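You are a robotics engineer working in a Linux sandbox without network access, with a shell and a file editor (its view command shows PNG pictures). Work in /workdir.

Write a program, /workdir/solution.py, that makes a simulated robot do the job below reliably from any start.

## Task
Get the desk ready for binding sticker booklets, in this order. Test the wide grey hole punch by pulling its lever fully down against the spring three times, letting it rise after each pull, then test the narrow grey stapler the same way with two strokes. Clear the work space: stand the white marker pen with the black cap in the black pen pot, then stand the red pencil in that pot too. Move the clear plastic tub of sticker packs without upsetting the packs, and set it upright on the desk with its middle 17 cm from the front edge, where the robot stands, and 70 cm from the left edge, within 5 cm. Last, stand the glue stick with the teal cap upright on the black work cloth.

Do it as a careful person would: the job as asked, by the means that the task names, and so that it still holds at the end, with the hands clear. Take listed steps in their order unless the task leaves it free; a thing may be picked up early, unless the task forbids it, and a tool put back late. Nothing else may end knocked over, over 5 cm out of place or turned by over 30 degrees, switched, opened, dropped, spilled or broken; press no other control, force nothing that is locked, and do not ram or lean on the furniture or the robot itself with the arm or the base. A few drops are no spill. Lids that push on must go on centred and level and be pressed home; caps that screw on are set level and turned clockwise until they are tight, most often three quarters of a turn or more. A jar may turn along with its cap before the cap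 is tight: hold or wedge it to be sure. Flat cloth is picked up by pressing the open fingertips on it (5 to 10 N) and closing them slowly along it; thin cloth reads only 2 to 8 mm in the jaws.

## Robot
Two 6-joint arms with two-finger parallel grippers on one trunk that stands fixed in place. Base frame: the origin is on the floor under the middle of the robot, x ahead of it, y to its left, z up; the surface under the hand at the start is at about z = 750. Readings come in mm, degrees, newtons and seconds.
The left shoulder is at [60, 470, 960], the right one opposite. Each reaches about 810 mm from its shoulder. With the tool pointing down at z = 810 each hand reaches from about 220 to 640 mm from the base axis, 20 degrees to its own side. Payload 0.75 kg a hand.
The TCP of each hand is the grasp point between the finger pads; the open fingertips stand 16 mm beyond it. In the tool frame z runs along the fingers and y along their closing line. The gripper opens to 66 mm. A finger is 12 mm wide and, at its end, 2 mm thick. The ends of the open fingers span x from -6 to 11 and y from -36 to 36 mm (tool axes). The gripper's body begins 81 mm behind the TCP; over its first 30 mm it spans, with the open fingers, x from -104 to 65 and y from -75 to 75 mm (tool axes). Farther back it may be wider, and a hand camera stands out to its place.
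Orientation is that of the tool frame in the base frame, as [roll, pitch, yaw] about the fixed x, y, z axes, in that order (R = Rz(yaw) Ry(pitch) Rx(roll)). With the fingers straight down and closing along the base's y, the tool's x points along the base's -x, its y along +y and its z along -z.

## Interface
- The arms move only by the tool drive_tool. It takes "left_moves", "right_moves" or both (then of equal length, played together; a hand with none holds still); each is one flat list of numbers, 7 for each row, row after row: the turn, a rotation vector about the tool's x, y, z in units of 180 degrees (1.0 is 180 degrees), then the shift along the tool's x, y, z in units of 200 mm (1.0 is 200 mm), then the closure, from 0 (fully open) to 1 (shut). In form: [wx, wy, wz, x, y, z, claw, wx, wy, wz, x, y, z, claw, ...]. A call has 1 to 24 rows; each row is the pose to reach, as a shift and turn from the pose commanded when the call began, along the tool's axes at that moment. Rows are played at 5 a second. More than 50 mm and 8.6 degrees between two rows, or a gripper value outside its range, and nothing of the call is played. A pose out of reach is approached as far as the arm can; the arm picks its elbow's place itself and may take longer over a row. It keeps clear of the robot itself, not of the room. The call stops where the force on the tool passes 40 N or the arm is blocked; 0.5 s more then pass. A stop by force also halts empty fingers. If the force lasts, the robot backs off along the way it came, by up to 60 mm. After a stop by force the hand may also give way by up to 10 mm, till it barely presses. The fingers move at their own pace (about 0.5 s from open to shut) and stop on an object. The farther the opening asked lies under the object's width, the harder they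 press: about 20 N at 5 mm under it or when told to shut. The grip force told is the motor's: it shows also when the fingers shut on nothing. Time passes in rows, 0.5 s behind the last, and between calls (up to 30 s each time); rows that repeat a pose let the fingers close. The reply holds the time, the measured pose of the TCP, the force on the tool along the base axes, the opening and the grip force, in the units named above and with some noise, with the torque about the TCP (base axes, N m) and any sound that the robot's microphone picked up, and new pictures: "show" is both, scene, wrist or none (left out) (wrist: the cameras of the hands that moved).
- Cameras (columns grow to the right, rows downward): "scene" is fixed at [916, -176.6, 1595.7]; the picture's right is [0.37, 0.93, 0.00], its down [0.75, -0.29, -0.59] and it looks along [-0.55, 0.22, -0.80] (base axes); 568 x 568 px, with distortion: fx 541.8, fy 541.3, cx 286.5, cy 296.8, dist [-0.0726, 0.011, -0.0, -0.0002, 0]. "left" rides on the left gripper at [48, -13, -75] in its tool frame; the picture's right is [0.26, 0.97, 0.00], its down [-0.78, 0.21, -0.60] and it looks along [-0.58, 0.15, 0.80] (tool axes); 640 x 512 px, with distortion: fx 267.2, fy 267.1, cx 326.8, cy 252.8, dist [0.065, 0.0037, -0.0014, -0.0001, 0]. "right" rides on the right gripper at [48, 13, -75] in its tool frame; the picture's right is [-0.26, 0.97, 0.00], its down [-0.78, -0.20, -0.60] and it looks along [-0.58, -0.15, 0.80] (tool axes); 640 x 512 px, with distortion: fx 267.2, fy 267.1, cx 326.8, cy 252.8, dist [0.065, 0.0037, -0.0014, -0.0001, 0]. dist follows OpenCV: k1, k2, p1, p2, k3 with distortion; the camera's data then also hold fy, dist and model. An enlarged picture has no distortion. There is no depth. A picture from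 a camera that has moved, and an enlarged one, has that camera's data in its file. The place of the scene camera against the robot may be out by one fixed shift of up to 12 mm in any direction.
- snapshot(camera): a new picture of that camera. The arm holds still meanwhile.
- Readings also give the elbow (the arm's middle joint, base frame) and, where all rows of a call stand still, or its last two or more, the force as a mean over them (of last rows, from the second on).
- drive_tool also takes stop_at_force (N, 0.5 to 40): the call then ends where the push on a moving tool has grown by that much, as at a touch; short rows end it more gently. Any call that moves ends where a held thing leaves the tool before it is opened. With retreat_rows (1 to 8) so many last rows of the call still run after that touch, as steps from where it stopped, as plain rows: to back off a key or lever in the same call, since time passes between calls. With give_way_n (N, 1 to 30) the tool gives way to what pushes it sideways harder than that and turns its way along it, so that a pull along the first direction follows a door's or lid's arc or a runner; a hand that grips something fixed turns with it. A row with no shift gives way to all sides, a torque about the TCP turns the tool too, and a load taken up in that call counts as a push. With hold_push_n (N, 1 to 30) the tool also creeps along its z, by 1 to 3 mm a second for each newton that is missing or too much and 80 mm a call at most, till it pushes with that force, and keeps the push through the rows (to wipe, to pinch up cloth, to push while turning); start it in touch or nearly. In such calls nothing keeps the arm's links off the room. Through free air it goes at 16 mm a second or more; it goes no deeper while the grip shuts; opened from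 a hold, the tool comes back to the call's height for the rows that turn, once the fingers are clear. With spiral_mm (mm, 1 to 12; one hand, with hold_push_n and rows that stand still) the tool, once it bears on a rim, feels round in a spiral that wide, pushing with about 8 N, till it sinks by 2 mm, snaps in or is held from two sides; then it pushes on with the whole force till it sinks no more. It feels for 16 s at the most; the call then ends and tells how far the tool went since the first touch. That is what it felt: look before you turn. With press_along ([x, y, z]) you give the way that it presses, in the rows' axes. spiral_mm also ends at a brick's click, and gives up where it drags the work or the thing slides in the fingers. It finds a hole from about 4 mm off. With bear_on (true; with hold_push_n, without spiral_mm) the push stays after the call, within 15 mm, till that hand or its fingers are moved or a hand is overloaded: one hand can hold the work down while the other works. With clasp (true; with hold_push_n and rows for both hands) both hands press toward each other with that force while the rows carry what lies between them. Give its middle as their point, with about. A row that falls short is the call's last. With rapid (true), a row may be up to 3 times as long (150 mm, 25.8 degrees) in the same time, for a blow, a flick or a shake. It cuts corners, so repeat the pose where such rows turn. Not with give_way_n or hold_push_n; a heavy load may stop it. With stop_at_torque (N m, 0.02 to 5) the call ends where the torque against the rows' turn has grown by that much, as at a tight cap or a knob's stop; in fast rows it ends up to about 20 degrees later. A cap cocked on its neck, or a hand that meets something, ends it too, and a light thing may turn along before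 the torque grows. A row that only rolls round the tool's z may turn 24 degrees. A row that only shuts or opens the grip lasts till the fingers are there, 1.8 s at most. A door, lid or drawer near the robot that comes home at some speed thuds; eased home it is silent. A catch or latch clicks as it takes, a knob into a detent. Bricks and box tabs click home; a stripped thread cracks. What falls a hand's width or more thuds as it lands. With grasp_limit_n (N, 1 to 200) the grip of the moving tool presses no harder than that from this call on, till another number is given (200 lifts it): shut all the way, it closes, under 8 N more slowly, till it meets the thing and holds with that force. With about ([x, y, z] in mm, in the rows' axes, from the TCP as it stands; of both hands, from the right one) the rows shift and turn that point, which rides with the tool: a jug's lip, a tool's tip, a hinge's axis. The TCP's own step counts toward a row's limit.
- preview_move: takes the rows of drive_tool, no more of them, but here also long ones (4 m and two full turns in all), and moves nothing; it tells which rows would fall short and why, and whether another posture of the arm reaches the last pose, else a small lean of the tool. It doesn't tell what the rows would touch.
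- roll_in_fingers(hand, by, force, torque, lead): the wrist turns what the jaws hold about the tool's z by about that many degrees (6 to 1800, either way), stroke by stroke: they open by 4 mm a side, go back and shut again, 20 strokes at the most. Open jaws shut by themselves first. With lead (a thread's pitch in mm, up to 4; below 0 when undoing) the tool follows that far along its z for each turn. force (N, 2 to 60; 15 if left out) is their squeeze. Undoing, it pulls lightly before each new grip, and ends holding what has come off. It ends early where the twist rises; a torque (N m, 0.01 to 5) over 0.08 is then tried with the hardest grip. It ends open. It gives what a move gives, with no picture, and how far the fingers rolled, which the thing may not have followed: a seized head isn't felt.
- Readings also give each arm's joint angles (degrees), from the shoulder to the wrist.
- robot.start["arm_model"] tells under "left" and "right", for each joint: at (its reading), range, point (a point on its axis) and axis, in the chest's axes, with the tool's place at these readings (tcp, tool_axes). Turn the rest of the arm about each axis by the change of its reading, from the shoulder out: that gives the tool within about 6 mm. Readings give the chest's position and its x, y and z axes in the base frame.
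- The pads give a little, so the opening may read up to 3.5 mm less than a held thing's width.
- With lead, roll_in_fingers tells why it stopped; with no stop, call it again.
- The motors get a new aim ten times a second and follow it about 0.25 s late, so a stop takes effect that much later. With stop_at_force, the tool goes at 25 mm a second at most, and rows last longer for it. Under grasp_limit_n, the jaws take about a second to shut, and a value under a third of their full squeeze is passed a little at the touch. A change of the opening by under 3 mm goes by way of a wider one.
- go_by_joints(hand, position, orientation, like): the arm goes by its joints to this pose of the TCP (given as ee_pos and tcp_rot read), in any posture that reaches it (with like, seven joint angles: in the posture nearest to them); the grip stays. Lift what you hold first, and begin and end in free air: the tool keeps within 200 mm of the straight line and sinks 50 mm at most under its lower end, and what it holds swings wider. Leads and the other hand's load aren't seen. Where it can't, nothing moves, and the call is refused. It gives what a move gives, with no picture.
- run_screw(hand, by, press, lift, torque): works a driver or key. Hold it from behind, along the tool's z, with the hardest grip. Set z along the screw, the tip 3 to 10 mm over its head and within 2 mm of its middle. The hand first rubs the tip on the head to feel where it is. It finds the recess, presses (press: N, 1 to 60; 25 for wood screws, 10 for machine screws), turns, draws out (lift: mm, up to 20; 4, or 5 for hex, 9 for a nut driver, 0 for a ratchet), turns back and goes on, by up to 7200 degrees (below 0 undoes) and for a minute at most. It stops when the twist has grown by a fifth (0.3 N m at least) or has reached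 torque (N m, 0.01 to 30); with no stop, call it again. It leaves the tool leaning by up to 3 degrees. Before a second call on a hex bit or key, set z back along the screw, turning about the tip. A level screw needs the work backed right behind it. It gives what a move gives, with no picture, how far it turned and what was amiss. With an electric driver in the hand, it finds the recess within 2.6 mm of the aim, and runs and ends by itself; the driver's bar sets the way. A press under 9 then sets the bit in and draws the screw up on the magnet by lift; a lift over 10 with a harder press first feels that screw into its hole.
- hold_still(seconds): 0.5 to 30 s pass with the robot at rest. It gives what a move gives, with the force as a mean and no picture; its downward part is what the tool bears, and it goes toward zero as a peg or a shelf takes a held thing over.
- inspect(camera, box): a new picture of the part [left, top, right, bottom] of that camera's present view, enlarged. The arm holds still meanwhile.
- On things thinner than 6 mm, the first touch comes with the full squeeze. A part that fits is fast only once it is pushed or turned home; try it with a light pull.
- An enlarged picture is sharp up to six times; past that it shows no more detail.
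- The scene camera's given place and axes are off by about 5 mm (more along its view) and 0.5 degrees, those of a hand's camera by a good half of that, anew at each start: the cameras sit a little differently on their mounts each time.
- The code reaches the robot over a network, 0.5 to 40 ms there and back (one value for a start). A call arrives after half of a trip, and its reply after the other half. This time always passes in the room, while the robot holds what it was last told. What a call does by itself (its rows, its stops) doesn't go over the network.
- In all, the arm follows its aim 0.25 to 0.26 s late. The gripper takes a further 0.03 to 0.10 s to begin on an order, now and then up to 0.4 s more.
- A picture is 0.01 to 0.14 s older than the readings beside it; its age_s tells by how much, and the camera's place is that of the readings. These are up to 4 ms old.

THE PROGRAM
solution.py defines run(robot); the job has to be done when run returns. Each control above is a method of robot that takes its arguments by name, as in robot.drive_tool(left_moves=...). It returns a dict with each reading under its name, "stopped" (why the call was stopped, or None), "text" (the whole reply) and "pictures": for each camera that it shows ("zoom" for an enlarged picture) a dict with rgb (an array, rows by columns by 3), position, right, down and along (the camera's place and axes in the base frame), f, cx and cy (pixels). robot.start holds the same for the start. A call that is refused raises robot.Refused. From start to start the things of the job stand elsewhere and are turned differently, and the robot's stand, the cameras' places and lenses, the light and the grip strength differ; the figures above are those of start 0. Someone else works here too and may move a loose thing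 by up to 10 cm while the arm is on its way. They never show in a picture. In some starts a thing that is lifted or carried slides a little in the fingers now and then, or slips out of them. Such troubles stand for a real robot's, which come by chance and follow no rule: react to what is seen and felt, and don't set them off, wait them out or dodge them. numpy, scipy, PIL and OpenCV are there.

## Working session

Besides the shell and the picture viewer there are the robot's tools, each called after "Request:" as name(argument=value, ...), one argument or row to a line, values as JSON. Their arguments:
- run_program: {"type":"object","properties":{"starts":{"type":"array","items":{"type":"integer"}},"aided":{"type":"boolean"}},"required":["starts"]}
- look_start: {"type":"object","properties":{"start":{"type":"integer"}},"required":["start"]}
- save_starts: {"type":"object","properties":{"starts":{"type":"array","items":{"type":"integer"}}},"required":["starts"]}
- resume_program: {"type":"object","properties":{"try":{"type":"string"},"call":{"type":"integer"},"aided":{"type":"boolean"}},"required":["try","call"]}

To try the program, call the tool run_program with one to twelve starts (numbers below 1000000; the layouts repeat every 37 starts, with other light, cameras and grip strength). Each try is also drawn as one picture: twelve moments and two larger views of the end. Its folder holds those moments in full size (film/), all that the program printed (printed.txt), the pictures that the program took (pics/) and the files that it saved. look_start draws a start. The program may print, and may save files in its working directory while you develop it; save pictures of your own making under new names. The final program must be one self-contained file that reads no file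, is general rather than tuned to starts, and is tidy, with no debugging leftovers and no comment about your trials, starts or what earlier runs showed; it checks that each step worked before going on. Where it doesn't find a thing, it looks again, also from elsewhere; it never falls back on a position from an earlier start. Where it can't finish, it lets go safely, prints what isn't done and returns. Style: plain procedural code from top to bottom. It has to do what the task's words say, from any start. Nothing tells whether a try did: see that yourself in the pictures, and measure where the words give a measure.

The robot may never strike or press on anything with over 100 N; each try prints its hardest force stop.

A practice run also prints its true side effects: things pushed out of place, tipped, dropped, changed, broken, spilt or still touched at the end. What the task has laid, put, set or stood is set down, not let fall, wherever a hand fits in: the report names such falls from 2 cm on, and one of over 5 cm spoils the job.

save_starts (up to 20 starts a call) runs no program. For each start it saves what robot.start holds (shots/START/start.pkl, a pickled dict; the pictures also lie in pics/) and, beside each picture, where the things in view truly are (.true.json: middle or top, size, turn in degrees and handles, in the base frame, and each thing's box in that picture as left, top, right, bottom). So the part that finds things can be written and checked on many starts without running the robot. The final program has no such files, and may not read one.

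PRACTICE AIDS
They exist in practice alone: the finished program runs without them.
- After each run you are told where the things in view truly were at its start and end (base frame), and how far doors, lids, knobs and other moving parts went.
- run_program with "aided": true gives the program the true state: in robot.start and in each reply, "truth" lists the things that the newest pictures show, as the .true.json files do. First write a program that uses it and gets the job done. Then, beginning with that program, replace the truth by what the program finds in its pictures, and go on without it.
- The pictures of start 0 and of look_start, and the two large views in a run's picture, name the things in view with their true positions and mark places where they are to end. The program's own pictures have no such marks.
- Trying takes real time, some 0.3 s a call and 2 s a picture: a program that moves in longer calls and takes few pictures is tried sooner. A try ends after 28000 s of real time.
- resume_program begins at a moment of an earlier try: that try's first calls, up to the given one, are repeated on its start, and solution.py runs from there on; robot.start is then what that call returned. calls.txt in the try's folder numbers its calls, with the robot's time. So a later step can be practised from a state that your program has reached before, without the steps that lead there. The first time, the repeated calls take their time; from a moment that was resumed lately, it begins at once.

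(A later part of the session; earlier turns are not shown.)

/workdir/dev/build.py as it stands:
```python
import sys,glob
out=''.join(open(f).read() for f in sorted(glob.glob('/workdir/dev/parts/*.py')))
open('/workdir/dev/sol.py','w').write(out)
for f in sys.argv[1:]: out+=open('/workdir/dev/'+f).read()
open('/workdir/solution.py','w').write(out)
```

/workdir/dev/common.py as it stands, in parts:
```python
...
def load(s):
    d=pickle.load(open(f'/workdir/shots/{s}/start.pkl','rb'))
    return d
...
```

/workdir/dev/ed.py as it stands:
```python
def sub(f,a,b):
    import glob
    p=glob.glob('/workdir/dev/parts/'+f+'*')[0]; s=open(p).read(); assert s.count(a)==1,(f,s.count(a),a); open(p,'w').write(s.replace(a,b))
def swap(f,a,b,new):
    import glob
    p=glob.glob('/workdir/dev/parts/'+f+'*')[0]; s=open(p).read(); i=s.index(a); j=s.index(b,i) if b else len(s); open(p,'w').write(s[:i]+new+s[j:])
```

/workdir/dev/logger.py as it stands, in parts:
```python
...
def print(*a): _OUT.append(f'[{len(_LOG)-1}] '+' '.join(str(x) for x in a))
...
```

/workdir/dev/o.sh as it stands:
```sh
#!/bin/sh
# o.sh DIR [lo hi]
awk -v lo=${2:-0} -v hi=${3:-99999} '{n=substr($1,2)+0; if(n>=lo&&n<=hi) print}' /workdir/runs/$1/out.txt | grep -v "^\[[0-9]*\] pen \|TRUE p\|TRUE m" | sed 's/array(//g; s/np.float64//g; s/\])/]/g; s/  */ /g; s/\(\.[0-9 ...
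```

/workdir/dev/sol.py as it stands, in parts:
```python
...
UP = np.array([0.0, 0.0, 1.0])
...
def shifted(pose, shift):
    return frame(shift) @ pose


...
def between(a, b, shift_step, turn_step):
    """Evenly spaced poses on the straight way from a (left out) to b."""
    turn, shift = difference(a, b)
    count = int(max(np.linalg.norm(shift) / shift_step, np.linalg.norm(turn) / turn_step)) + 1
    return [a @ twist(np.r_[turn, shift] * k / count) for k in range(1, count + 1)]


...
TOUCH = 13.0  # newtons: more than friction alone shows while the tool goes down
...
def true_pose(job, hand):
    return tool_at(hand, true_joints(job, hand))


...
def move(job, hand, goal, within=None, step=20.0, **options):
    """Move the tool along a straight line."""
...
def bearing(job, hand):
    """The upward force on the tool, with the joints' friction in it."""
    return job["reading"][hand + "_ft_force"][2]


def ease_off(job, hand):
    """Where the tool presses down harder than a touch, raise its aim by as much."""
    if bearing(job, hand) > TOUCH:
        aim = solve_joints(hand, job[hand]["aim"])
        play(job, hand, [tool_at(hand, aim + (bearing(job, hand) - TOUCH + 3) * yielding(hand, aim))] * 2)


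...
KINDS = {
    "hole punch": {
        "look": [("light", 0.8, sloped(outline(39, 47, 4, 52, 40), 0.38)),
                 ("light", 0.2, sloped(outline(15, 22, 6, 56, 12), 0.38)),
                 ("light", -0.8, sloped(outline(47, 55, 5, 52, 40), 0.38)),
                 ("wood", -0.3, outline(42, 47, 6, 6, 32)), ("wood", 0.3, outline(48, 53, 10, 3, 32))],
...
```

```bash
cd /workdir/dev; python3 - <<'E'
import pickle,numpy as np
L=pickle.load(open('/workdir/runs/054_start33/log.pkl','rb'))
for e in L[238:254]:
    print(e['n'],e['stack'][-60:],e.get('stopped'),e['left_ee_pos'],e['left_ft_force'],e['left_joint angles'],e['left_gripper_width'])
E
cat parts/80_tub.py
```

```text
# ----------------------------------------------------------------------------------------------------- tub

# The packs lean away from the front wall, which leaves room to pinch that wall from above.
TUB_WALL, TUB_RIM, WALL_THICKNESS = 73.0, 66.0, 3.0
TUB_SHAPE = np.c_[outline(89, 53.5, 15, 6, 40), np.full(40, 6)]
TUB_SAG, TUB_WEIGHT = 6.0, 6.5
TUB_TOLERANCE = 43.0  # the 50 mm that are allowed, less the error of the measure


def wall_grip(tub, along, depth, fingers, side):
    """The tool pose astride the tub's front wall, with the fingers pointing this way."""
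    across = side * unit(tub[:3, 1] - (tub[:3, 1] @ fingers) * fingers)
    return frame(place(tub, [along, TUB_WALL, TUB_RIM - depth]), np.c_[np.cross(across, fingers), across, fingers])


def wall_room(job, hand, pose, opening):
    """How far the hand stays from the other things, and its body from the top of the tub."""
    room = min(room_at(job, hand, shifted(pose, rise * UP), opening, "tub") for rise in (0, 45))
    return min(room, over_desk(carry_balls(pose, HAND_BALLS)) - TUB_RIM)


def pinch_pose(tub, lean, depth=34, side=1):
    return wall_grip(tub, 0, depth, unit(tub[:3, :3] @ np.tan(np.radians([lean, -TUB_SAG, -45]))), side)


def pinches(job, least_ease):
    """The grips by which the tub can be carried level, each as worth, hand and pose; the best comes first."""
    options = []
    for hand, lean, side, depth in product(SIDE, (0, -10, 10, -20, 20, -25, 25, -30, 30), (1, -1), (34, 28)):
        pose = pinch_pose(where(job, "tub"), lean, depth, side)
        if ease(hand, pose) > least_ease and (depth == 34 or abs(lean) == 30):
            room = wall_room(job, hand, pose, 26)
            if room > 4:
                options.append((min(room, 15) + min(ease(hand, pose), 20) - abs(lean) / 2, hand, pose))
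    return sorted(options, key=lambda option: -option[0])


def stretch(tub):
    """How far a wrist has to go from its shoulder, at the least, to pinch the tub at this pose."""
    return min(np.linalg.norm(place(pinch_pose(tub, lean), [0, 0, -HAND_LENGTH]) - shoulder(hand))
               for hand in SIDE for lean in (-20, 0, 20))


def best_pull(job, hand, pose):
    """The worth and the shift of the best pull from a pose. It runs through the tub's middle, so as not to turn it."""
    tub, options = where(job, "tub"), [(-999.0, np.zeros(3))]
    direction = unit((pose[:3, 3] - tub[:3, 3]) * [1, 1, 0])
    for length in range(45, 131, 17):
        way, drawn = length * direction, (length - 14) * direction
        gap = min(block_gaps(carry_balls(shifted(tub, part * drawn), TUB_SHAPE), blocks_but(job, "tub")).min()
                  for part in (0.4, 0.7, 1))
        room = min(wall_room(job, hand, shifted(pose, part * way), 36) for part in (0, 0.5, 1)) if gap > 4 else 0
        if room > 4 and stretch(shifted(tub, drawn)) < stretch(tub) - 10:
            options.append((min(room, 15) + min(gap, 25) - max(stretch(shifted(tub, drawn)), 490) / 2, way))
    return max(options, key=lambda option: option[0])


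def pulls(job):
    """The poses, with open fingers astride the front wall, from which a leaning hand can draw the tub nearer."""
    tub, options = where(job, "tub"), []
    for hand, along, lean, side in product(SIDE, (-70, -50, -25, 0, 25, 50, 70), (25, 32, 39, 46, 53), (1, -1)):
        fingers = pointing(heading(tub[:3, 3] - shoulder(hand)), lean, 0)[:, 2]
        pose = shifted(wall_grip(tub, along, 19, fingers, side), 2 * tub[:3, 1])
        if reach_joints(hand, pose) is not None:
            worth, way = best_pull(job, hand, pose)
            if way.any():
                options.append((worth + 2 * min(ease(hand, pose), 14) - lean / 4 - along ** 2 / 300, hand, pose))
    return sorted(options, key=lambda option: -option[0])


def pull_nearer(job):
    hand, pose = approach(job, "tub", lambda job, name: first_of(pulls(job), name), 70)
    way, back = best_pull(job, hand, pose)[1], -50 * pose[:3, 2]
    set_fingers(job, hand, 36)
    stopped = move(job, hand, shifted(pose, back), within=2.0)
    last_look(job, "tub", hand)
    if stopped or move(job, hand, pose, step=6.0, learn=False) or true_pose(job, hand)[2, 3] - pose[2, 3] > 8:
        raise RuntimeError("the fingers did not get over the tub's wall")
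    move(job, hand, shifted(pose, way), step=7.0, learn=False)
    drawn = (true_pose(job, hand)[:3, 3] - pose[:3, 3]) * [1, 1, 0]
    drawn -= 14 * unit(drawn)
    TRACE("pulled", way, drawn, true_pose(job, hand)[2, 3] - pose[2, 3], job["reading"]["stopped"], job["reading"][hand + "_ft_force"])
    note(job, "tub", shifted(where(job, "tub"), drawn))
    move(job, hand, shifted(pose, drawn), step=6.0, learn=False)
    move(job, hand, shifted(pose, drawn + back), step=10.0)


def plan_tub_way(job, hand, pose, height):
    """The tool poses that take the tub, raised by this much, between the things to its goal, or None.

    The cheapest way is sought on a grid of shifts and turns; nearness to a thing and a stretched arm cost extra.
    """
    tub, hand_balls = where(job, "tub"), np.r_[finger_balls(10)[2::2], HAND_BALLS]
    middle, to_goal = tub[:3, 3], (job["tub_goal"] - tub[:3, 3])[:2]
    xs, ys = (10.0 * np.arange(min(far // 10, 0) - 8, max(far // 10, 0) + 9) for far in to_goal)
    turns, shifts = np.arange(-120, 121, 6), level_grid(xs, ys, 0)
    bodies = [(carry_balls(tub, TUB_SHAPE), blocks_but({**job, "berth": 0.0}, "tub")),
              (carry_balls(pose, hand_balls), blocks_but(job, "tub"))]

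    def turned(turn):
        return frame(middle, turn_z(turn)) @ frame(-middle)

    def gaps_at(turn, offsets):
        moves = np.pad(offsets.reshape(-1, 1, 3), ((0, 0), (0, 0), (0, 1)))
        gaps = [block_gaps((carry_balls(turned(turn), balls) + moves).reshape(-1, 4), blocks)
                for balls, blocks in bodies]
        return np.minimum(*(part.reshape(*offsets.shape[:-1], -1).min(-1) for part in gaps))

    def crowding(gaps):
        return (np.maximum(28 - gaps, 0) / 3) ** 2 + 1e3 * (gaps < -2)

    gaps = np.stack([gaps_at(turn, shifts + height * UP) for turn in turns], -1)
    wrists = np.array([place(turned(turn) @ pose, [0, 0, -HAND_LENGTH]) for turn in turns])
    arms, joints = np.moveaxis(shifts[:, :, None] + wrists - shoulder(hand), -1, 0), solve_joints(hand, pose)
    reach, wound = np.linalg.norm(arms, axis=0), joints[5] - joints[0] + SIDE[hand] * (heading(arms) - turns)
    extra = crowding(gaps) + np.maximum(np.abs(reach - 360) - 165, 0) ** 2 / 10 + 1e3 * (np.abs(wound) > 155)
    off = np.linalg.norm(shifts[..., :2] - to_goal, axis=-1)
    ends, near = np.full(gaps.shape, 1e9), off < 30
    ends[near] = off[near, None] ** 2 + 8 * crowding(np.stack([gaps_at(turn, shifts[near]) for turn in turns], -1))
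    steps = 10 * np.linalg.norm(np.indices((3, 3, 3)) - 1, axis=0)
    cost = ends
    for _ in range(110):
        cost = np.minimum(cost, grey_erosion(cost, structure=-steps, mode="nearest") + extra)
    nodes = [(int(np.abs(xs).argmin()), int(np.abs(ys).argmin()), len(turns) // 2)]
    padded = np.pad(cost, 1, constant_values=1e9)
    while cost[nodes[-1]] < ends[nodes[-1]]:
        around = padded[tuple(slice(k, k + 3) for k in nodes[-1])] + steps
        around[1, 1, 1] = np.inf
        nodes.append(tuple(np.add(nodes[-1], np.unravel_index(around.argmin(), around.shape)) - 1))
    stations = np.array([[xs[i], ys[j], turns[k]] for i, j, k in nodes[:1] * 2 + nodes + nodes[-1:] * 2])
    nudges = level_grid(np.arange(-6, 7, 2), np.arange(-6, 7, 2), height).reshape(-1, 3)
    for _ in range(3):
        stations, tightest = uniform_filter1d(stations, 3, axis=0, mode="nearest"), []
        for station in stations[3:]:
            near = np.array([gaps_at(station[2] + turn, nudges + [*station[:2], 0]) for turn in (-2, 0, 2)])
            worth = np.minimum(near, 11) - 0.2 * np.linalg.norm(nudges[:, :2], axis=1) - [[0.6], [0], [0.6]]
            k, i = np.unravel_index(worth.argmax(), worth.shape)
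            station += [*nudges[i, :2], 2 * k - 2]
            tightest.append(near[k, i])
    TRACE("way", hand, height, len(nodes), round(cost[nodes[0]]), "gap", round(min(gaps[node] for node in nodes)), np.round(tightest).astype(int), "end", off[nodes[-1][:2]], np.linalg.norm(stations[-1, :2] - to_goal), turns[nodes[-1][2]], "reach", round(max(reach[node] for node in nodes)))
    if min(tightest) < 0 or ends[nodes[-1]] > 2e3:
        return None
    return [shifted(turned(turn) @ pose, [x, y, height]) for x, y, turn in stations]


def plan_carry(job):
    """A pinch, a height and a way for the tub: just over the desk if it fits through there, else over the stapler."""
    for height in (16, 95):
        for _, hand, pose in pinches(job, 4)[:4]:
            way = plan_tub_way(job, hand, pose, height)
            if way is not None and straight_way(hand, way) is not None:
                return hand, pose, height, way
    raise RuntimeError("there is no way for the tub")


def carry_tub(job):
    approach(job, "tub", lambda job, name: first_of(pinches(job, 4), name), 80)
    hand, pose, height, way = plan_carry(job)
    park(job, OTHER[hand])
    travel(job, hand, shifted(pose, 80 * UP))
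    take(job, "tub", hand, pose, WALL_THICKNESS, 22, TUB_SHAPE, clear=58)
    job[hand]["weight"] = TUB_WEIGHT
    check_grip(job, move(job, hand, way[0], step=4.0, learn=False))
    TRACE("lifted", true_pose(job, hand)[:3, 3] - way[0][:3, 3], job["reading"][hand + "_ft_force"]); TRUE(job, "sticker tub")
    for part in np.array_split(np.array(way), len(way) // 14 + 1):
        joints = straight_way(hand, [true_pose(job, hand), *part])
        check_grip(job, joints is None or follow(job, hand, joints, learn=False))
        job["tub_front"] = held_pose(job)[:3, 1]
        TRACE("carry", true_pose(job, hand)[:3, 3] - part[-1][:3, 3], held_pose(job)[:3, 3], heading(held_pose(job)[:2, 0]), opening_of(job, hand)); TRUE(job, "sticker tub")
    set_down(job, shifted(way[-1], -height * UP))


def tub_miss(job):
    """Look how far from its goal the tub stands."""
    park(job, *SIDE)
    look(job, "scene")
    view = zoom(job, "scene", where(job, "tub")[:3, 3], 240)
    if view is None or not spot(job, "tub", [view]):
        find_again(job, "tub")
    TRACE("off", where(job, "tub")[:3, 3] - job["tub_goal"]); TRUE(job, "sticker tub")
    return np.linalg.norm((where(job, "tub")[:3, 3] - job["tub_goal"])[:2])


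def move_tub(job):
    if tub_miss(job) < TUB_TOLERANCE:
        return
    for least_ease in (13, 8, 4):
        if not pinches(job, least_ease) and pulls(job):
            pull_nearer(job)
    for tolerance in (TUB_TOLERANCE - 7, TUB_TOLERANCE):
        carry_tub(job)
        if tub_miss(job) < tolerance:
            return
    raise RuntimeError("the tub does not stand at its goal")Traceback (most recent call last):
  File "<stdin>", line 4, in <module>
KeyError: 'left_ee_pos'
```

```bash
cd /workdir/dev; cat t77.py; grep -h -E "^(entry|top|pen )" ../runs/054_start1018/out.txt | head -60
```

```text
# pencil insertion: true geometry by stage
import pickle,sys,glob,numpy as np,re
np.set_printoptions(precision=0,suppress=True,linewidth=200)
def nums(s): return [float(x) for x in re.findall(r'-?\d+\.?\d*(?:e-?\d+)?',s.replace('float64',''))]
def pol(v): return '%d@%d'%(np.hypot(*v[:2]),np.degrees(np.arctan2(v[1],v[0])))
for d in sorted(sum([glob.glob('/workdir/runs/'+a) for a in sys.argv[1:]],[])):
    L=pickle.load(open(d+'/log.pkl','rb')); out=open(d+'/out.txt').read().split('\n'); rod=None; print('==',d[14:]); pot=None
    for l in out:
        m=re.match(r"\[(\d+)\] (entry|bottom|at|stage|held|released|take marker|take pencil)(.*)",l)
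        if not m: continue
        n=int(m[1])
        if m[2].startswith('take'): rod=m[2][5:]; continue
        if rod!='pencil': continue
        T=[e['truth'] for e in L[:n+1] if any(t['name']=='pen pot' for t in e.get('truth',[]))][-1]
        p=[np.array(t.get('top',t.get('centre'))) for t in T if t['name']=='pen pot'][0]
        if m[2]=='entry': e=nums(m[3]); en=np.array(e[1:3]); pot=p; print(n,'entry',pol(en),'worth %.0f floor %d az %d'%(e[0],e[4],e[5])); first=True; continue
        if pot is None: continue
        if m[2]=='held': print('      ',m[3][:100]) if 'False' in l else None; continue
        me=[t for t in T if t['name']=='pencil'][0]
        if first: print('   ',[(t['name'][:4],pol(np.array(t['centre'])-p)) for t in T if t['name'] in('pen','pencil','marker pen') and t is not me]); first=False
        print('  ',n,m[2],'est',np.array(nums(m[3])[:3]),'F',nums(m[3])[3:6],'true mid',np.array(me['centre'][:2])-pot[:2]-en,'tip z',me['centre'][2]-836,'yaw/tilt',me['yaw'],me['tilt'],'pot',(p-pot)[:2])
```

```bash
cd /workdir/dev; python3 - <<'E'
import pickle,numpy as np
L=pickle.load(open('/workdir/runs/054_start33/log.pkl','rb'))
for e in L[238:254]:
    if 'left_ee_pos' in e: print(e['n'],e['stack'][-4:],e.get('stopped'),e['left_ee_pos'],e['left_ft_force'],e['left_joint angles'],e['left_gripper_width'])
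E
python3 t77.py '054*' '050*' '048*' | grep -E "==|entry|\[\(" 
```

```text
240 ['reach_down', 'move', 'follow', 'play'] None [519.7, 204.0, 786.8] [-0.7, 0.4, 4.9] [27.3, 42.8, 0.0, 78.7, 9.4, 50.9, 68.6] 21.7
241 ['carry_tub', 'take', 'set_fingers', 'play'] None [519.5, 204.1, 786.5] [-9.8, 5.7, 4.3] [27.3, 42.8, 0.0, 78.7, 9.4, 51.0, 68.6] 2.0
242 ['carry_tub', 'move', 'follow', 'play'] None [516.9, 203.5, 798.9] [11.9, -6.4, -13.2] [27.5, 41.2, 0.0, 79.0, 9.3, 52.3, 69.5] 2.2
243 ['move_tub', 'carry_tub', 'follow', 'play'] None [407.0, 195.4, 808.8] [14.1, -9.9, -5.7] [38.3, 26.5, 0.0, 104.0, 0.3, 41.7, 139.4] 2.3
244 ['move_tub', 'carry_tub', 'follow', 'play'] None [309.8, 301.3, 808.3] [9.9, -9.2, -3.8] [33.8, 6.9, 0.0, 138.0, 1.0, 25.4, 124.2] 2.2
245 ['move_tub', 'carry_tub', 'follow', 'play'] None [286.7, 304.8, 808.9] [-1.7, 8.3, 19.5] [33.1, 3.6, 0.0, 143.3, 11.2, 22.5, 68.7] 2.5
246 ['set_down', 'touch_down', 'ease_off', 'play'] None [286.4, 303.7, 809.1] [-4.9, 6.9, 8.6] [33.1, 3.6, 0.0, 143.2, 11.8, 22.7, 67.5] 2.5
247 ['set_down', 'move', 'follow', 'play'] stopped in row 8 (left hand): the force on the tool passed its limit at 46 N (the readings are from after the stop); the commanded pose is now the measured one [288.3, 301.9, 809.3] [1.5, -1.6, 8.1] [33.3, 3.6, 0.0, 143.5, 12.3, 21.3, 67.7] 2.7
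248 ['carry_tub', 'set_down', 'slacken', 'play'] None [288.3, 301.8, 809.4] [-2.6, 1.8, -0.9] [33.2, 3.5, 0.0, 143.5, 12.4, 21.3, 67.6] 3.6
249 ['carry_tub', 'set_down', 'set_fingers', 'play'] None [288.0, 301.8, 809.3] [-3.5, 1.4, -0.8] [33.2, 3.6, 0.0, 143.5, 12.5, 21.5, 67.0] 7.1
250 ['set_down', 'release', 'set_fingers', 'play'] None [288.1, 302.1, 809.3] [-3.9, 1.5, -0.5] [33.2, 3.6, 0.0, 143.4, 12.5, 21.5, 66.9] 22.2
251 ['release', 'move', 'follow', 'play'] None [280.4, 300.6, 895.4] [0.0, -0.6, -9.6] [33.0, -12.2, 0.0, 138.1, 9.3, 43.1, 70.2] 22.2
252 ['park', 'travel', 'follow', 'play'] None [345.0, 466.4, 972.7] [0.9, 0.0, -9.5] [-4.4, -15.2, 0.0, 123.7, 8.1, 65.7, 31.7] 22.2
253 ['park', 'travel', 'follow', 'play'] None [290.4, 613.7, 1045.1] [1.6, 0.2, -7.8] [-37.3, -17.4, 0.0, 111.4, 7.3, 84.9, -1.4] 22.2
== 048_start1016
115 entry 27@45 worth 39 floor 8 az -36
    [('mark', '6@0'), ('penc', '32@16'), ('penc', '31@-161'), ('pen', '27@75'), ('pen', '28@-45'), ('pen', '28@-100'), ('mark', '17@130')]
== 048_start112
115 entry 27@-45 worth 40 floor 8 az 12
    [('mark', '9@-49'), ('penc', '32@-21'), ('penc', '31@157'), ('pen', '28@-83'), ('pen', '28@-140'), ('pen', '28@34'), ('mark', '17@90')]
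== 048_start117
167 entry 12@0 worth 27 floor 19 az -18
    [('mark', '9@-57'), ('penc', '31@153'), ('penc', '31@-28'), ('pen', '27@30'), ('pen', '28@-146'), ('pen', '28@-90'), ('mark', '17@83')]
186 entry 26@-116 worth 25 floor 13 az -18
    [('mark', '5@-45'), ('penc', '31@155'), ('penc', '30@-36'), ('pen', '28@-143'), ('pen', '28@-90'), ('pen', '27@30'), ('mark', '19@86')]
== 048_start133
109 entry 27@-176 worth 33 floor 8 az -54
117 entry 25@54 worth 33 floor 19 az -42
    [('mark', '6@-18'), ('penc', '32@29'), ('penc', '31@-147'), ('pen', '28@87'), ('pen', '28@-32'), ('pen', '29@-88'), ('mark', '16@142')]
== 048_start28
123 entry 27@99 worth 39 floor 13 az 12
    [('mark', '6@51'), ('penc', '31@71'), ('penc', '32@-107'), ('pen', '28@129'), ('pen', '28@10'), ('pen', '29@-46'), ('mark', '17@-176')]
== 048_start33
114 entry 27@-9 worth 40 floor 8 az -72
122 entry 27@-67 worth 40 floor 8 az 18
    [('mark', '5@36'), ('penc', '31@-41'), ('penc', '31@138'), ('pen', '28@-163'), ('pen', '28@20'), ('pen', '27@75'), ('mark', '17@-110')]
== 050_start1022
169 entry 27@45 worth 34 floor 8 az -36
    [('mark', '9@6'), ('penc', '31@20'), ('penc', '31@-159'), ('pen', '27@77'), ('pen', '28@-42'), ('pen', '29@-97'), ('mark', '16@132')]
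== 050_start1023
184 entry 27@146 worth 40 floor 8 az 30
    [('mark', '4@0'), ('penc', '31@118'), ('penc', '31@-61'), ('pen', '28@175'), ('pen', '28@55'), ('pen', '29@0'), ('mark', '17@-130')]
== 050_start1024
190 entry 27@-130 worth 38 floor 8 az -66
    [('mark', '8@-135'), ('penc', '32@-100'), ('penc', '31@80'), ('pen', '28@-161'), ('pen', '28@140'), ('pen', '28@-42'), ('mark', '16@10')]
== 050_start1025
248 entry 27@109 worth 39 floor 8 az -6
255 entry 27@109 worth 38 floor 8 az -6
    [('mark', '7@146'), ('penc', '31@-159'), ('penc', '31@20'), ('pen', '28@140'), ('pen', '28@83'), ('pen', '28@-100'), ('mark', '16@-47')]
== 050_start1026
200 entry 27@22 worth 40 floor 8 az -54
    [('mark', '8@-20'), ('penc', '32@-3'), ('penc', '32@176'), ('pen', '28@53'), ('pen', '28@-67'), ('pen', '28@-122'), ('mark', '16@107')]
== 050_start1027
174 entry 27@-135 worth 39 floor 13 az -60
    [('mark', '6@-26'), ('penc', '32@-107'), ('penc', '31@71'), ('pen', '28@129'), ('pen', '29@-46'), ('pen', '28@10'), ('mark', '17@-176')]
== 054_start1018
171 entry 27@-60 worth 40 floor 8 az 18
    [('mark', '2@45'), ('penc', '31@-32'), ('penc', '32@146'), ('pen', '28@-155'), ('pen', '28@29'), ('pen', '28@83'), ('mark', '16@-100')]
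== 054_start1030
169 entry 27@-109 worth 39 floor 8 az 12
176 entry 27@-109 worth 39 floor 8 az -36
    [('mark', '6@0'), ('penc', '32@-81'), ('penc', '32@98'), ('pen', '28@157'), ('pen', '28@-20'), ('pen', '28@34'), ('mark', '16@-150')]
== 054_start1032
195 entry 27@167 worth 40 floor 8 az 48
    [('mark', '7@90'), ('penc', '31@138'), ('penc', '31@-41'), ('pen', '28@-163'), ('pen', '27@75'), ('pen', '28@20'), ('mark', '17@-110')]
== 054_start1035
165 entry 27@45 worth 36 floor 8 az -6
    [('mark', '9@173'), ('penc', '31@18'), ('penc', '31@-161'), ('pen', '28@79'), ('pen', '28@135'), ('pen', '27@-104'), ('mark', '17@-49')]
== 054_start1036
184 entry 27@-99 worth 40 floor 8 az -36
    [('mark', '7@-164'), ('penc', '31@-71'), ('penc', '31@110'), ('pen', '27@-133'), ('pen', '28@171'), ('pen', '27@-12'), ('mark', '17@40')]
== 054_start33
177 entry 27@-67 worth 40 floor 8 az 18
    [('mark', '5@68'), ('penc', '31@-41'), ('penc', '31@138'), ('pen', '28@-163'), ('pen', '28@20'), ('pen', '27@75'), ('mark', '17@-110')]
```

```bash
cd /workdir/dev; ls ../runs/054_start33 ../runs/054_start33/film; sed -n 236,256p ../runs/054_start33/calls.txt | cut -c1-200; ./o.sh 054_start33 232 256 | cut -c1-330; cat parts/20_clearance.py; cat peek.py
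```

```text
../runs/054_start33:
calls.txt
film
film.png
log.pkl
out.txt
pics
printed.txt
solution.py

../runs/054_start33/film:
00_0s.png
01_15s.png
02_45s.png
03_111s.png
04_145s.png
05_179s.png
06_225s.png
07_282s.png
08_331s.png
09_433s.png
10_494s.png
11_549s.png
236 451.4 s drive_tool
237 452.7 s drive_tool
238 452.8 s snapshot
239 452.9 s inspect
240 457.8 s drive_tool
241 459.1 s drive_tool
242 461.1 s drive_tool
243 466.2 s drive_tool
244 471.0 s drive_tool
245 475.8 s drive_tool
246 476.7 s drive_tool
247 478.8 s drive_tool
248 480.7 s drive_tool
249 482.1 s drive_tool
250 483.4 s drive_tool
251 486.4 s drive_tool
252 489.7 s drive_tool
253 492.8 s drive_tool
254 492.9 s snapshot
255 492.9 s inspect
256 493.7 s snapshot
[239] fit ['tub'] [563.9 152.2 750. ] 42 [0.82, 0.54, 0.41, 0.82, 0.82]
[239] last look tub [0. 0. 0.] [ 0.6 -0.1 0. ] 0.81 0.82
[241] take tub ([-0.1, -0. , 0.2], [-2.2, -0.3, -0.8]) 2.0 [-9.8, 5.7, 4.3]
[242] lifted [ 0.1 1.2 -2.8] [11.9, -6.4, -13.2]
[242] TRUE sticker tub [561.0, 147.0, 793.0] yaw -138.0 tilt 1 [758.0, 828.0]
[243] carry [ 6.7 -5.6 10.2] [481. 203.2 777.4] 95.61 2.3
[243] TRUE sticker tub [481.0, 198.0, 783.0] yaw -85.0 tilt 0 [750.0, 817.0]
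[244] carry [ 8.6 -5.9 10.4] [382.7 293.5 778.5] 84.36 2.2
[244] TRUE sticker tub [383.0, 291.0, 785.0] yaw -95.0 tilt 2 [750.0, 820.0]
[245] carry [13. -4.3 10.1] [328.9 247.8 779.1] 38.62 2.5
[245] TRUE sticker tub [333.0, 247.0, 785.0] yaw -139.0 tilt 2 [750.0, 821.0]
[247] down ([ 4.1, -1.1, -2.2], [ -6.9, -17.2, -24.7]) [1.5, -1.6, 8.1]
[247] TRUE sticker tub [332.0, 242.0, 783.0] yaw -141.0 tilt 0 [750.0, 816.0]
[247] TRUE glue stick [336.0, -208.0, 798.0] yaw 138.0 tilt 0 [750.0, 847.0]
[251] released tub [56.7]
[255] fit ['tub'] [329.6 248.3 750. ] 39 [0.8, 0.44, 0.38, 0.8, 0.8]
[255] off [16.7 -6.2 0. ]
[255] TRUE sticker tub [332.0, 242.0, 783.0] yaw -141.0 tilt 0 [750.0, 816.0]


# ----------------------------------------------------------------------------------------------- clearance

# Spheres (x, y, z, radius) in the tool's frame. A finger's y counts outward from its pad.
FINGER_BALLS = np.array([[2.5 + side * spread, radius, 16 - depth, radius] for side in (-1, 1)
                         for depth, radius, spread in ((2.5, 2.5, 6), (8, 3.5, 5), (15, 5, 5), (24, 7, 5.5),
                                                       (35, 9.5, 6), (49, 12.5, 7), (68, 15, 8))])
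# The long edges of a finger, which flares toward its base.
FINGER_EDGES = np.array([[side * (2.5 + 0.345 * depth), part * depth, 16 - depth, 3] for side in (-1, 1)
                         for part in (0.13, 0.26, 0.39) for depth in range(18, 67, 6)])
HAND_BALLS = np.array([[x, y, -96, 20] for x in (-12, 12) for y in (-56, -28, 0, 28, 56)]
                      + [[50, 13, -86, 15], [50, -13, -86, 15], [28, 0, -108, 18], [-45, 0, -110, 24],
                         [-86, 10, -114, 27], [-86, -10, -114, 27], [0, 0, -130, 36], [0, 0, -165, 32],
                         [0, 0, -200, 34]], float)
STAND_FRONT, STAND_SIDE = 165, 592
# Upright blocks: x, y, yaw, half length, half width, rounding added all round, height of the top.
ROBOT_BLOCKS = np.array([(0, 0, 0, STAND_FRONT - 20, STAND_SIDE - 20, 20, 835), (60, 470, 0, 0, 0, 85, 985),
                         (60, -470, 0, 0, 0, 85, 985)])
UNSURVEYED = (620, 100, 0, 210, 500, 0, DESK + 180)


def carry_balls(pose, balls):
    return np.c_[place(pose, balls[:, :3]), balls[:, 3]]


def finger_balls(opening, finger=FINGER_BALLS):
    one = finger + [0, opening / 2, 0, 0]
    return np.r_[one, one * [1, -1, 1, 1]]


def rod_balls(a, b, radius):
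    count = int(np.linalg.norm(np.subtract(b, a)) / radius / 1.5) + 2
    return np.c_[np.linspace(a, b, count), np.full(count, radius)]


def arm_balls(hand, joints, opening):
    """Spheres round the fingers, the hand and the forearm."""
    pose = tool_at(hand, joints)
    forearm = rod_balls(pose[:3, 3] - HAND_LENGTH * pose[:3, 2], elbow(hand, joints), 36)
    return np.r_[carry_balls(pose, np.r_[finger_balls(opening), HAND_BALLS]), forearm]


def block_gaps(balls, blocks):
    """How far each sphere stays from the nearest block."""
    x, y, yaw, length, width, rounding, top = np.array(blocks, float).T[:, :, None]
    dx, dy, c, s = balls[:, 0] - x, balls[:, 1] - y, np.cos(np.radians(yaw)), np.sin(np.radians(yaw))
    aside = np.hypot(np.maximum(np.abs(c * dx + s * dy) - length, 0), np.maximum(np.abs(c * dy - s * dx) - width, 0))
    aside, over = aside - rounding, balls[:, 2] - top
    outside = np.hypot(np.maximum(aside, 0), np.maximum(over, 0)) + np.minimum(np.maximum(aside, over), 0)
    return outside.min(0) - balls[:, 3]


def ball_gap(a, b):
    return (cdist(a[:, :3], b[:, :3]) - a[:, 3:] - b[:, 3]).min()


def over_desk(balls):
    return (balls[:, 2] - balls[:, 3]).min() - DESK


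def blocks_but(job, *names):
    """The robot's stand, with a berth round it, and the things on the desk as last seen, without the named ones."""
    things = [thing["block"] for name, thing in job["things"].items() if name not in names]
    return [*(ROBOT_BLOCKS + job["berth"] * np.array([0, 0, 0, 0, 0, 1, 1])), *job["keep_out"], *things]


def way_gaps(job, hand, way, load=None):
    """The clearance of the arm and its load from the desk, the things and the other arm along a way."""
    other = arm_balls(OTHER[hand], true_joints(job, OTHER[hand]), FULL_OPENING) + [0, 0, 0, 20]
    blocks, gaps = blocks_but(job), []
    for joints in way:
        balls = arm_balls(hand, joints, opening_of(job, hand))
        if load is not None:
            balls = np.r_[balls, carry_balls(tool_at(hand, joints), load)]
        gaps.append(min(block_gaps(balls, blocks).min(), over_desk(balls), ball_gap(balls, other)))
    return np.array(gaps)
import numpy as np
def run(robot):
    for cam in ("scene", "right"):
        r = robot.snapshot(camera=cam); p = r["pictures"][cam]
        pot = [t for t in r["truth"] if t["name"] == "pen pot"][0]; c = np.array(pot.get("top", pot.get("centre")))[:2]
        d = np.r_[c, 860] - p["position"]; z = d @ p["along"]
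        u, v, h = p["cx"] + p["f"] * (d @ p["right"]) / z, p["cy"] + p["f"] * (d @ p["down"]) / z, p["f"] * 130 / z
        H, W = p["rgb"].shape[:2]; u = np.clip(u, h, W - h); v = np.clip(v, h, H - h)
        r = robot.inspect(camera=cam, box=[int(u - h), int(v - h), int(u + h), int(v + h)])
    robot.snapshot(camera="left")
    print([(t["name"], t.get("centre", t.get("top")), t.get("tilt")) for t in r["truth"] if "pen" in t["name"]])
    print({k: v for k, v in robot.start.items() if k.startswith("left_") and k[5:] in ("ee_pos", "tcp_rot", "ft_force", "gripper_width")})
```

```bash
cd /workdir/dev; grep -n "touch_down\|set_down" parts/*.py; cat > /tmp/e.py <<'E'
from ed import sub,swap
sub('30','''    """Lower the tool in short steps until it is at the goal or bears on something."""
    for pose in between(true_pose(job, hand), goal, 7, 5):
        if bearing(job, hand) > TOUCH or move(job, hand, pose, step=3.0, learn=False):
            break
    ease_off(job, hand)
''','''    """Lower the tool in short steps until it bears on something, or is at the goal and presses lightly."""
    for pose in between(true_pose(job, hand), goal, 7, 5):
        if bearing(job, hand) > TOUCH or move(job, hand, pose, step=3.0, learn=False):
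            break
    else:
        if bearing(job, hand) < TOUCH - 4:
            job[hand]["weight"] = 0.0
            move(job, hand, shifted(goal, -0.5 * UP), step=3.0, learn=False, push=2.0)
    ease_off(job, hand)
''')
sub('65','''    job[hand]["weight"] = 0.0
    if bearing(job, hand) < TOUCH - 4:
        move(job, hand, shifted(pose, -0.5 * UP), step=3.0, learn=False, push=2.0)
        ease_off(job, hand)
''','')
sub('70','''    contents = np.concatenate([rim, *job["contents"].values(), *refused])
''','''    contents = np.concatenate([rim, *job["contents"].values(), *refused])
    if KINDS[name]["pot_lean"] and "red marker" in job["contents"]:
        contents = np.r_[contents, [job["contents"]["red marker"].mean(0) + [0, 0, 0, 6]]]
''')
sub('70','''    The rod is let go higher where the fingers do not fit in among the pens.
''','''    The rod is let go higher where the fingers do not fit in among the pens. A rod that has to lean is kept away
    from the thick red marker, because it is better held between two thin pens.
''')
E
PYTHONPATH=. python3 /tmp/e.py; cat replay.py; cat potonly.py; grep -n "pot_lean" parts/50*.py
```

```text
parts/30_motion.py:184:def touch_down(job, hand, goal):
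parts/65_holding.py:87:def set_down(job, pose):
parts/65_holding.py:91:    touch_down(job, hand, pose)
parts/65_holding.py:112:        set_down(job, rest)
parts/70_rods.py:154:        set_down(job, shifted(job["relay"][2], 1.5 * UP))
parts/80_tub.py:172:    set_down(job, shifted(way[-1], -height * UP))
parts/85_glue.py:113:    set_down(job, upright_over(job, foot + CLOTH_TOP * UP, azimuth))
"""replay.py: feed a logged run to the program; hooks can dump state"""
from common import *
import copy,sys,time
class Done(Exception): pass
class Fake:
    class Refused(Exception): pass
    def __init__(s,L,last=None): s.L=L; s.n=0; s.start=L[0]; s.last=last or len(L)-1
    def __getattr__(s,name):
        if name.startswith('_'): raise AttributeError(name)
        def f(**kw):
            s.n+=1
            if s.n>s.last: raise Done()
            e=s.L[s.n]; assert e['call']==name,(s.n,name,e['call'])
            return e
        return f
def play_log(d,src,hook,last=None):
    L=runlog(d); G={}; exec(open(src).read(),G); G['TRUE']=G['TRACE']=lambda *a:None
    r=Fake(L,last); hook(G,r)
    try: G['run'](r)
    except (Done,AssertionError): pass
    return G,L
def light(job): return copy.deepcopy({k:v for k,v in job.items() if k not in('robot','last_view','reading')})|{'reading':{k:v for k,v in job['reading'].items() if k!='pictures'}}

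STEPS[:]=[STEPS[0],STEPS[3],STEPS[4]]
46:# "wall_gap" from the wall, and it leans outward by "pot_lean" at most.
69:        "pot_lean": 0.0, "wall_gap": 2.5, "flanks": np.r_[flanks(-63, -20, 8.8), flanks(-15, 64, 8.3)],
80:        "good_grip": 33, "pot_lean": 3.5, "wall_gap": 5.3, "flanks": flanks(-67, 62, 3.7)},
```

```bash
cd /workdir/dev; python3 build.py potonly.py logger.py
```

```text
(no output)
```

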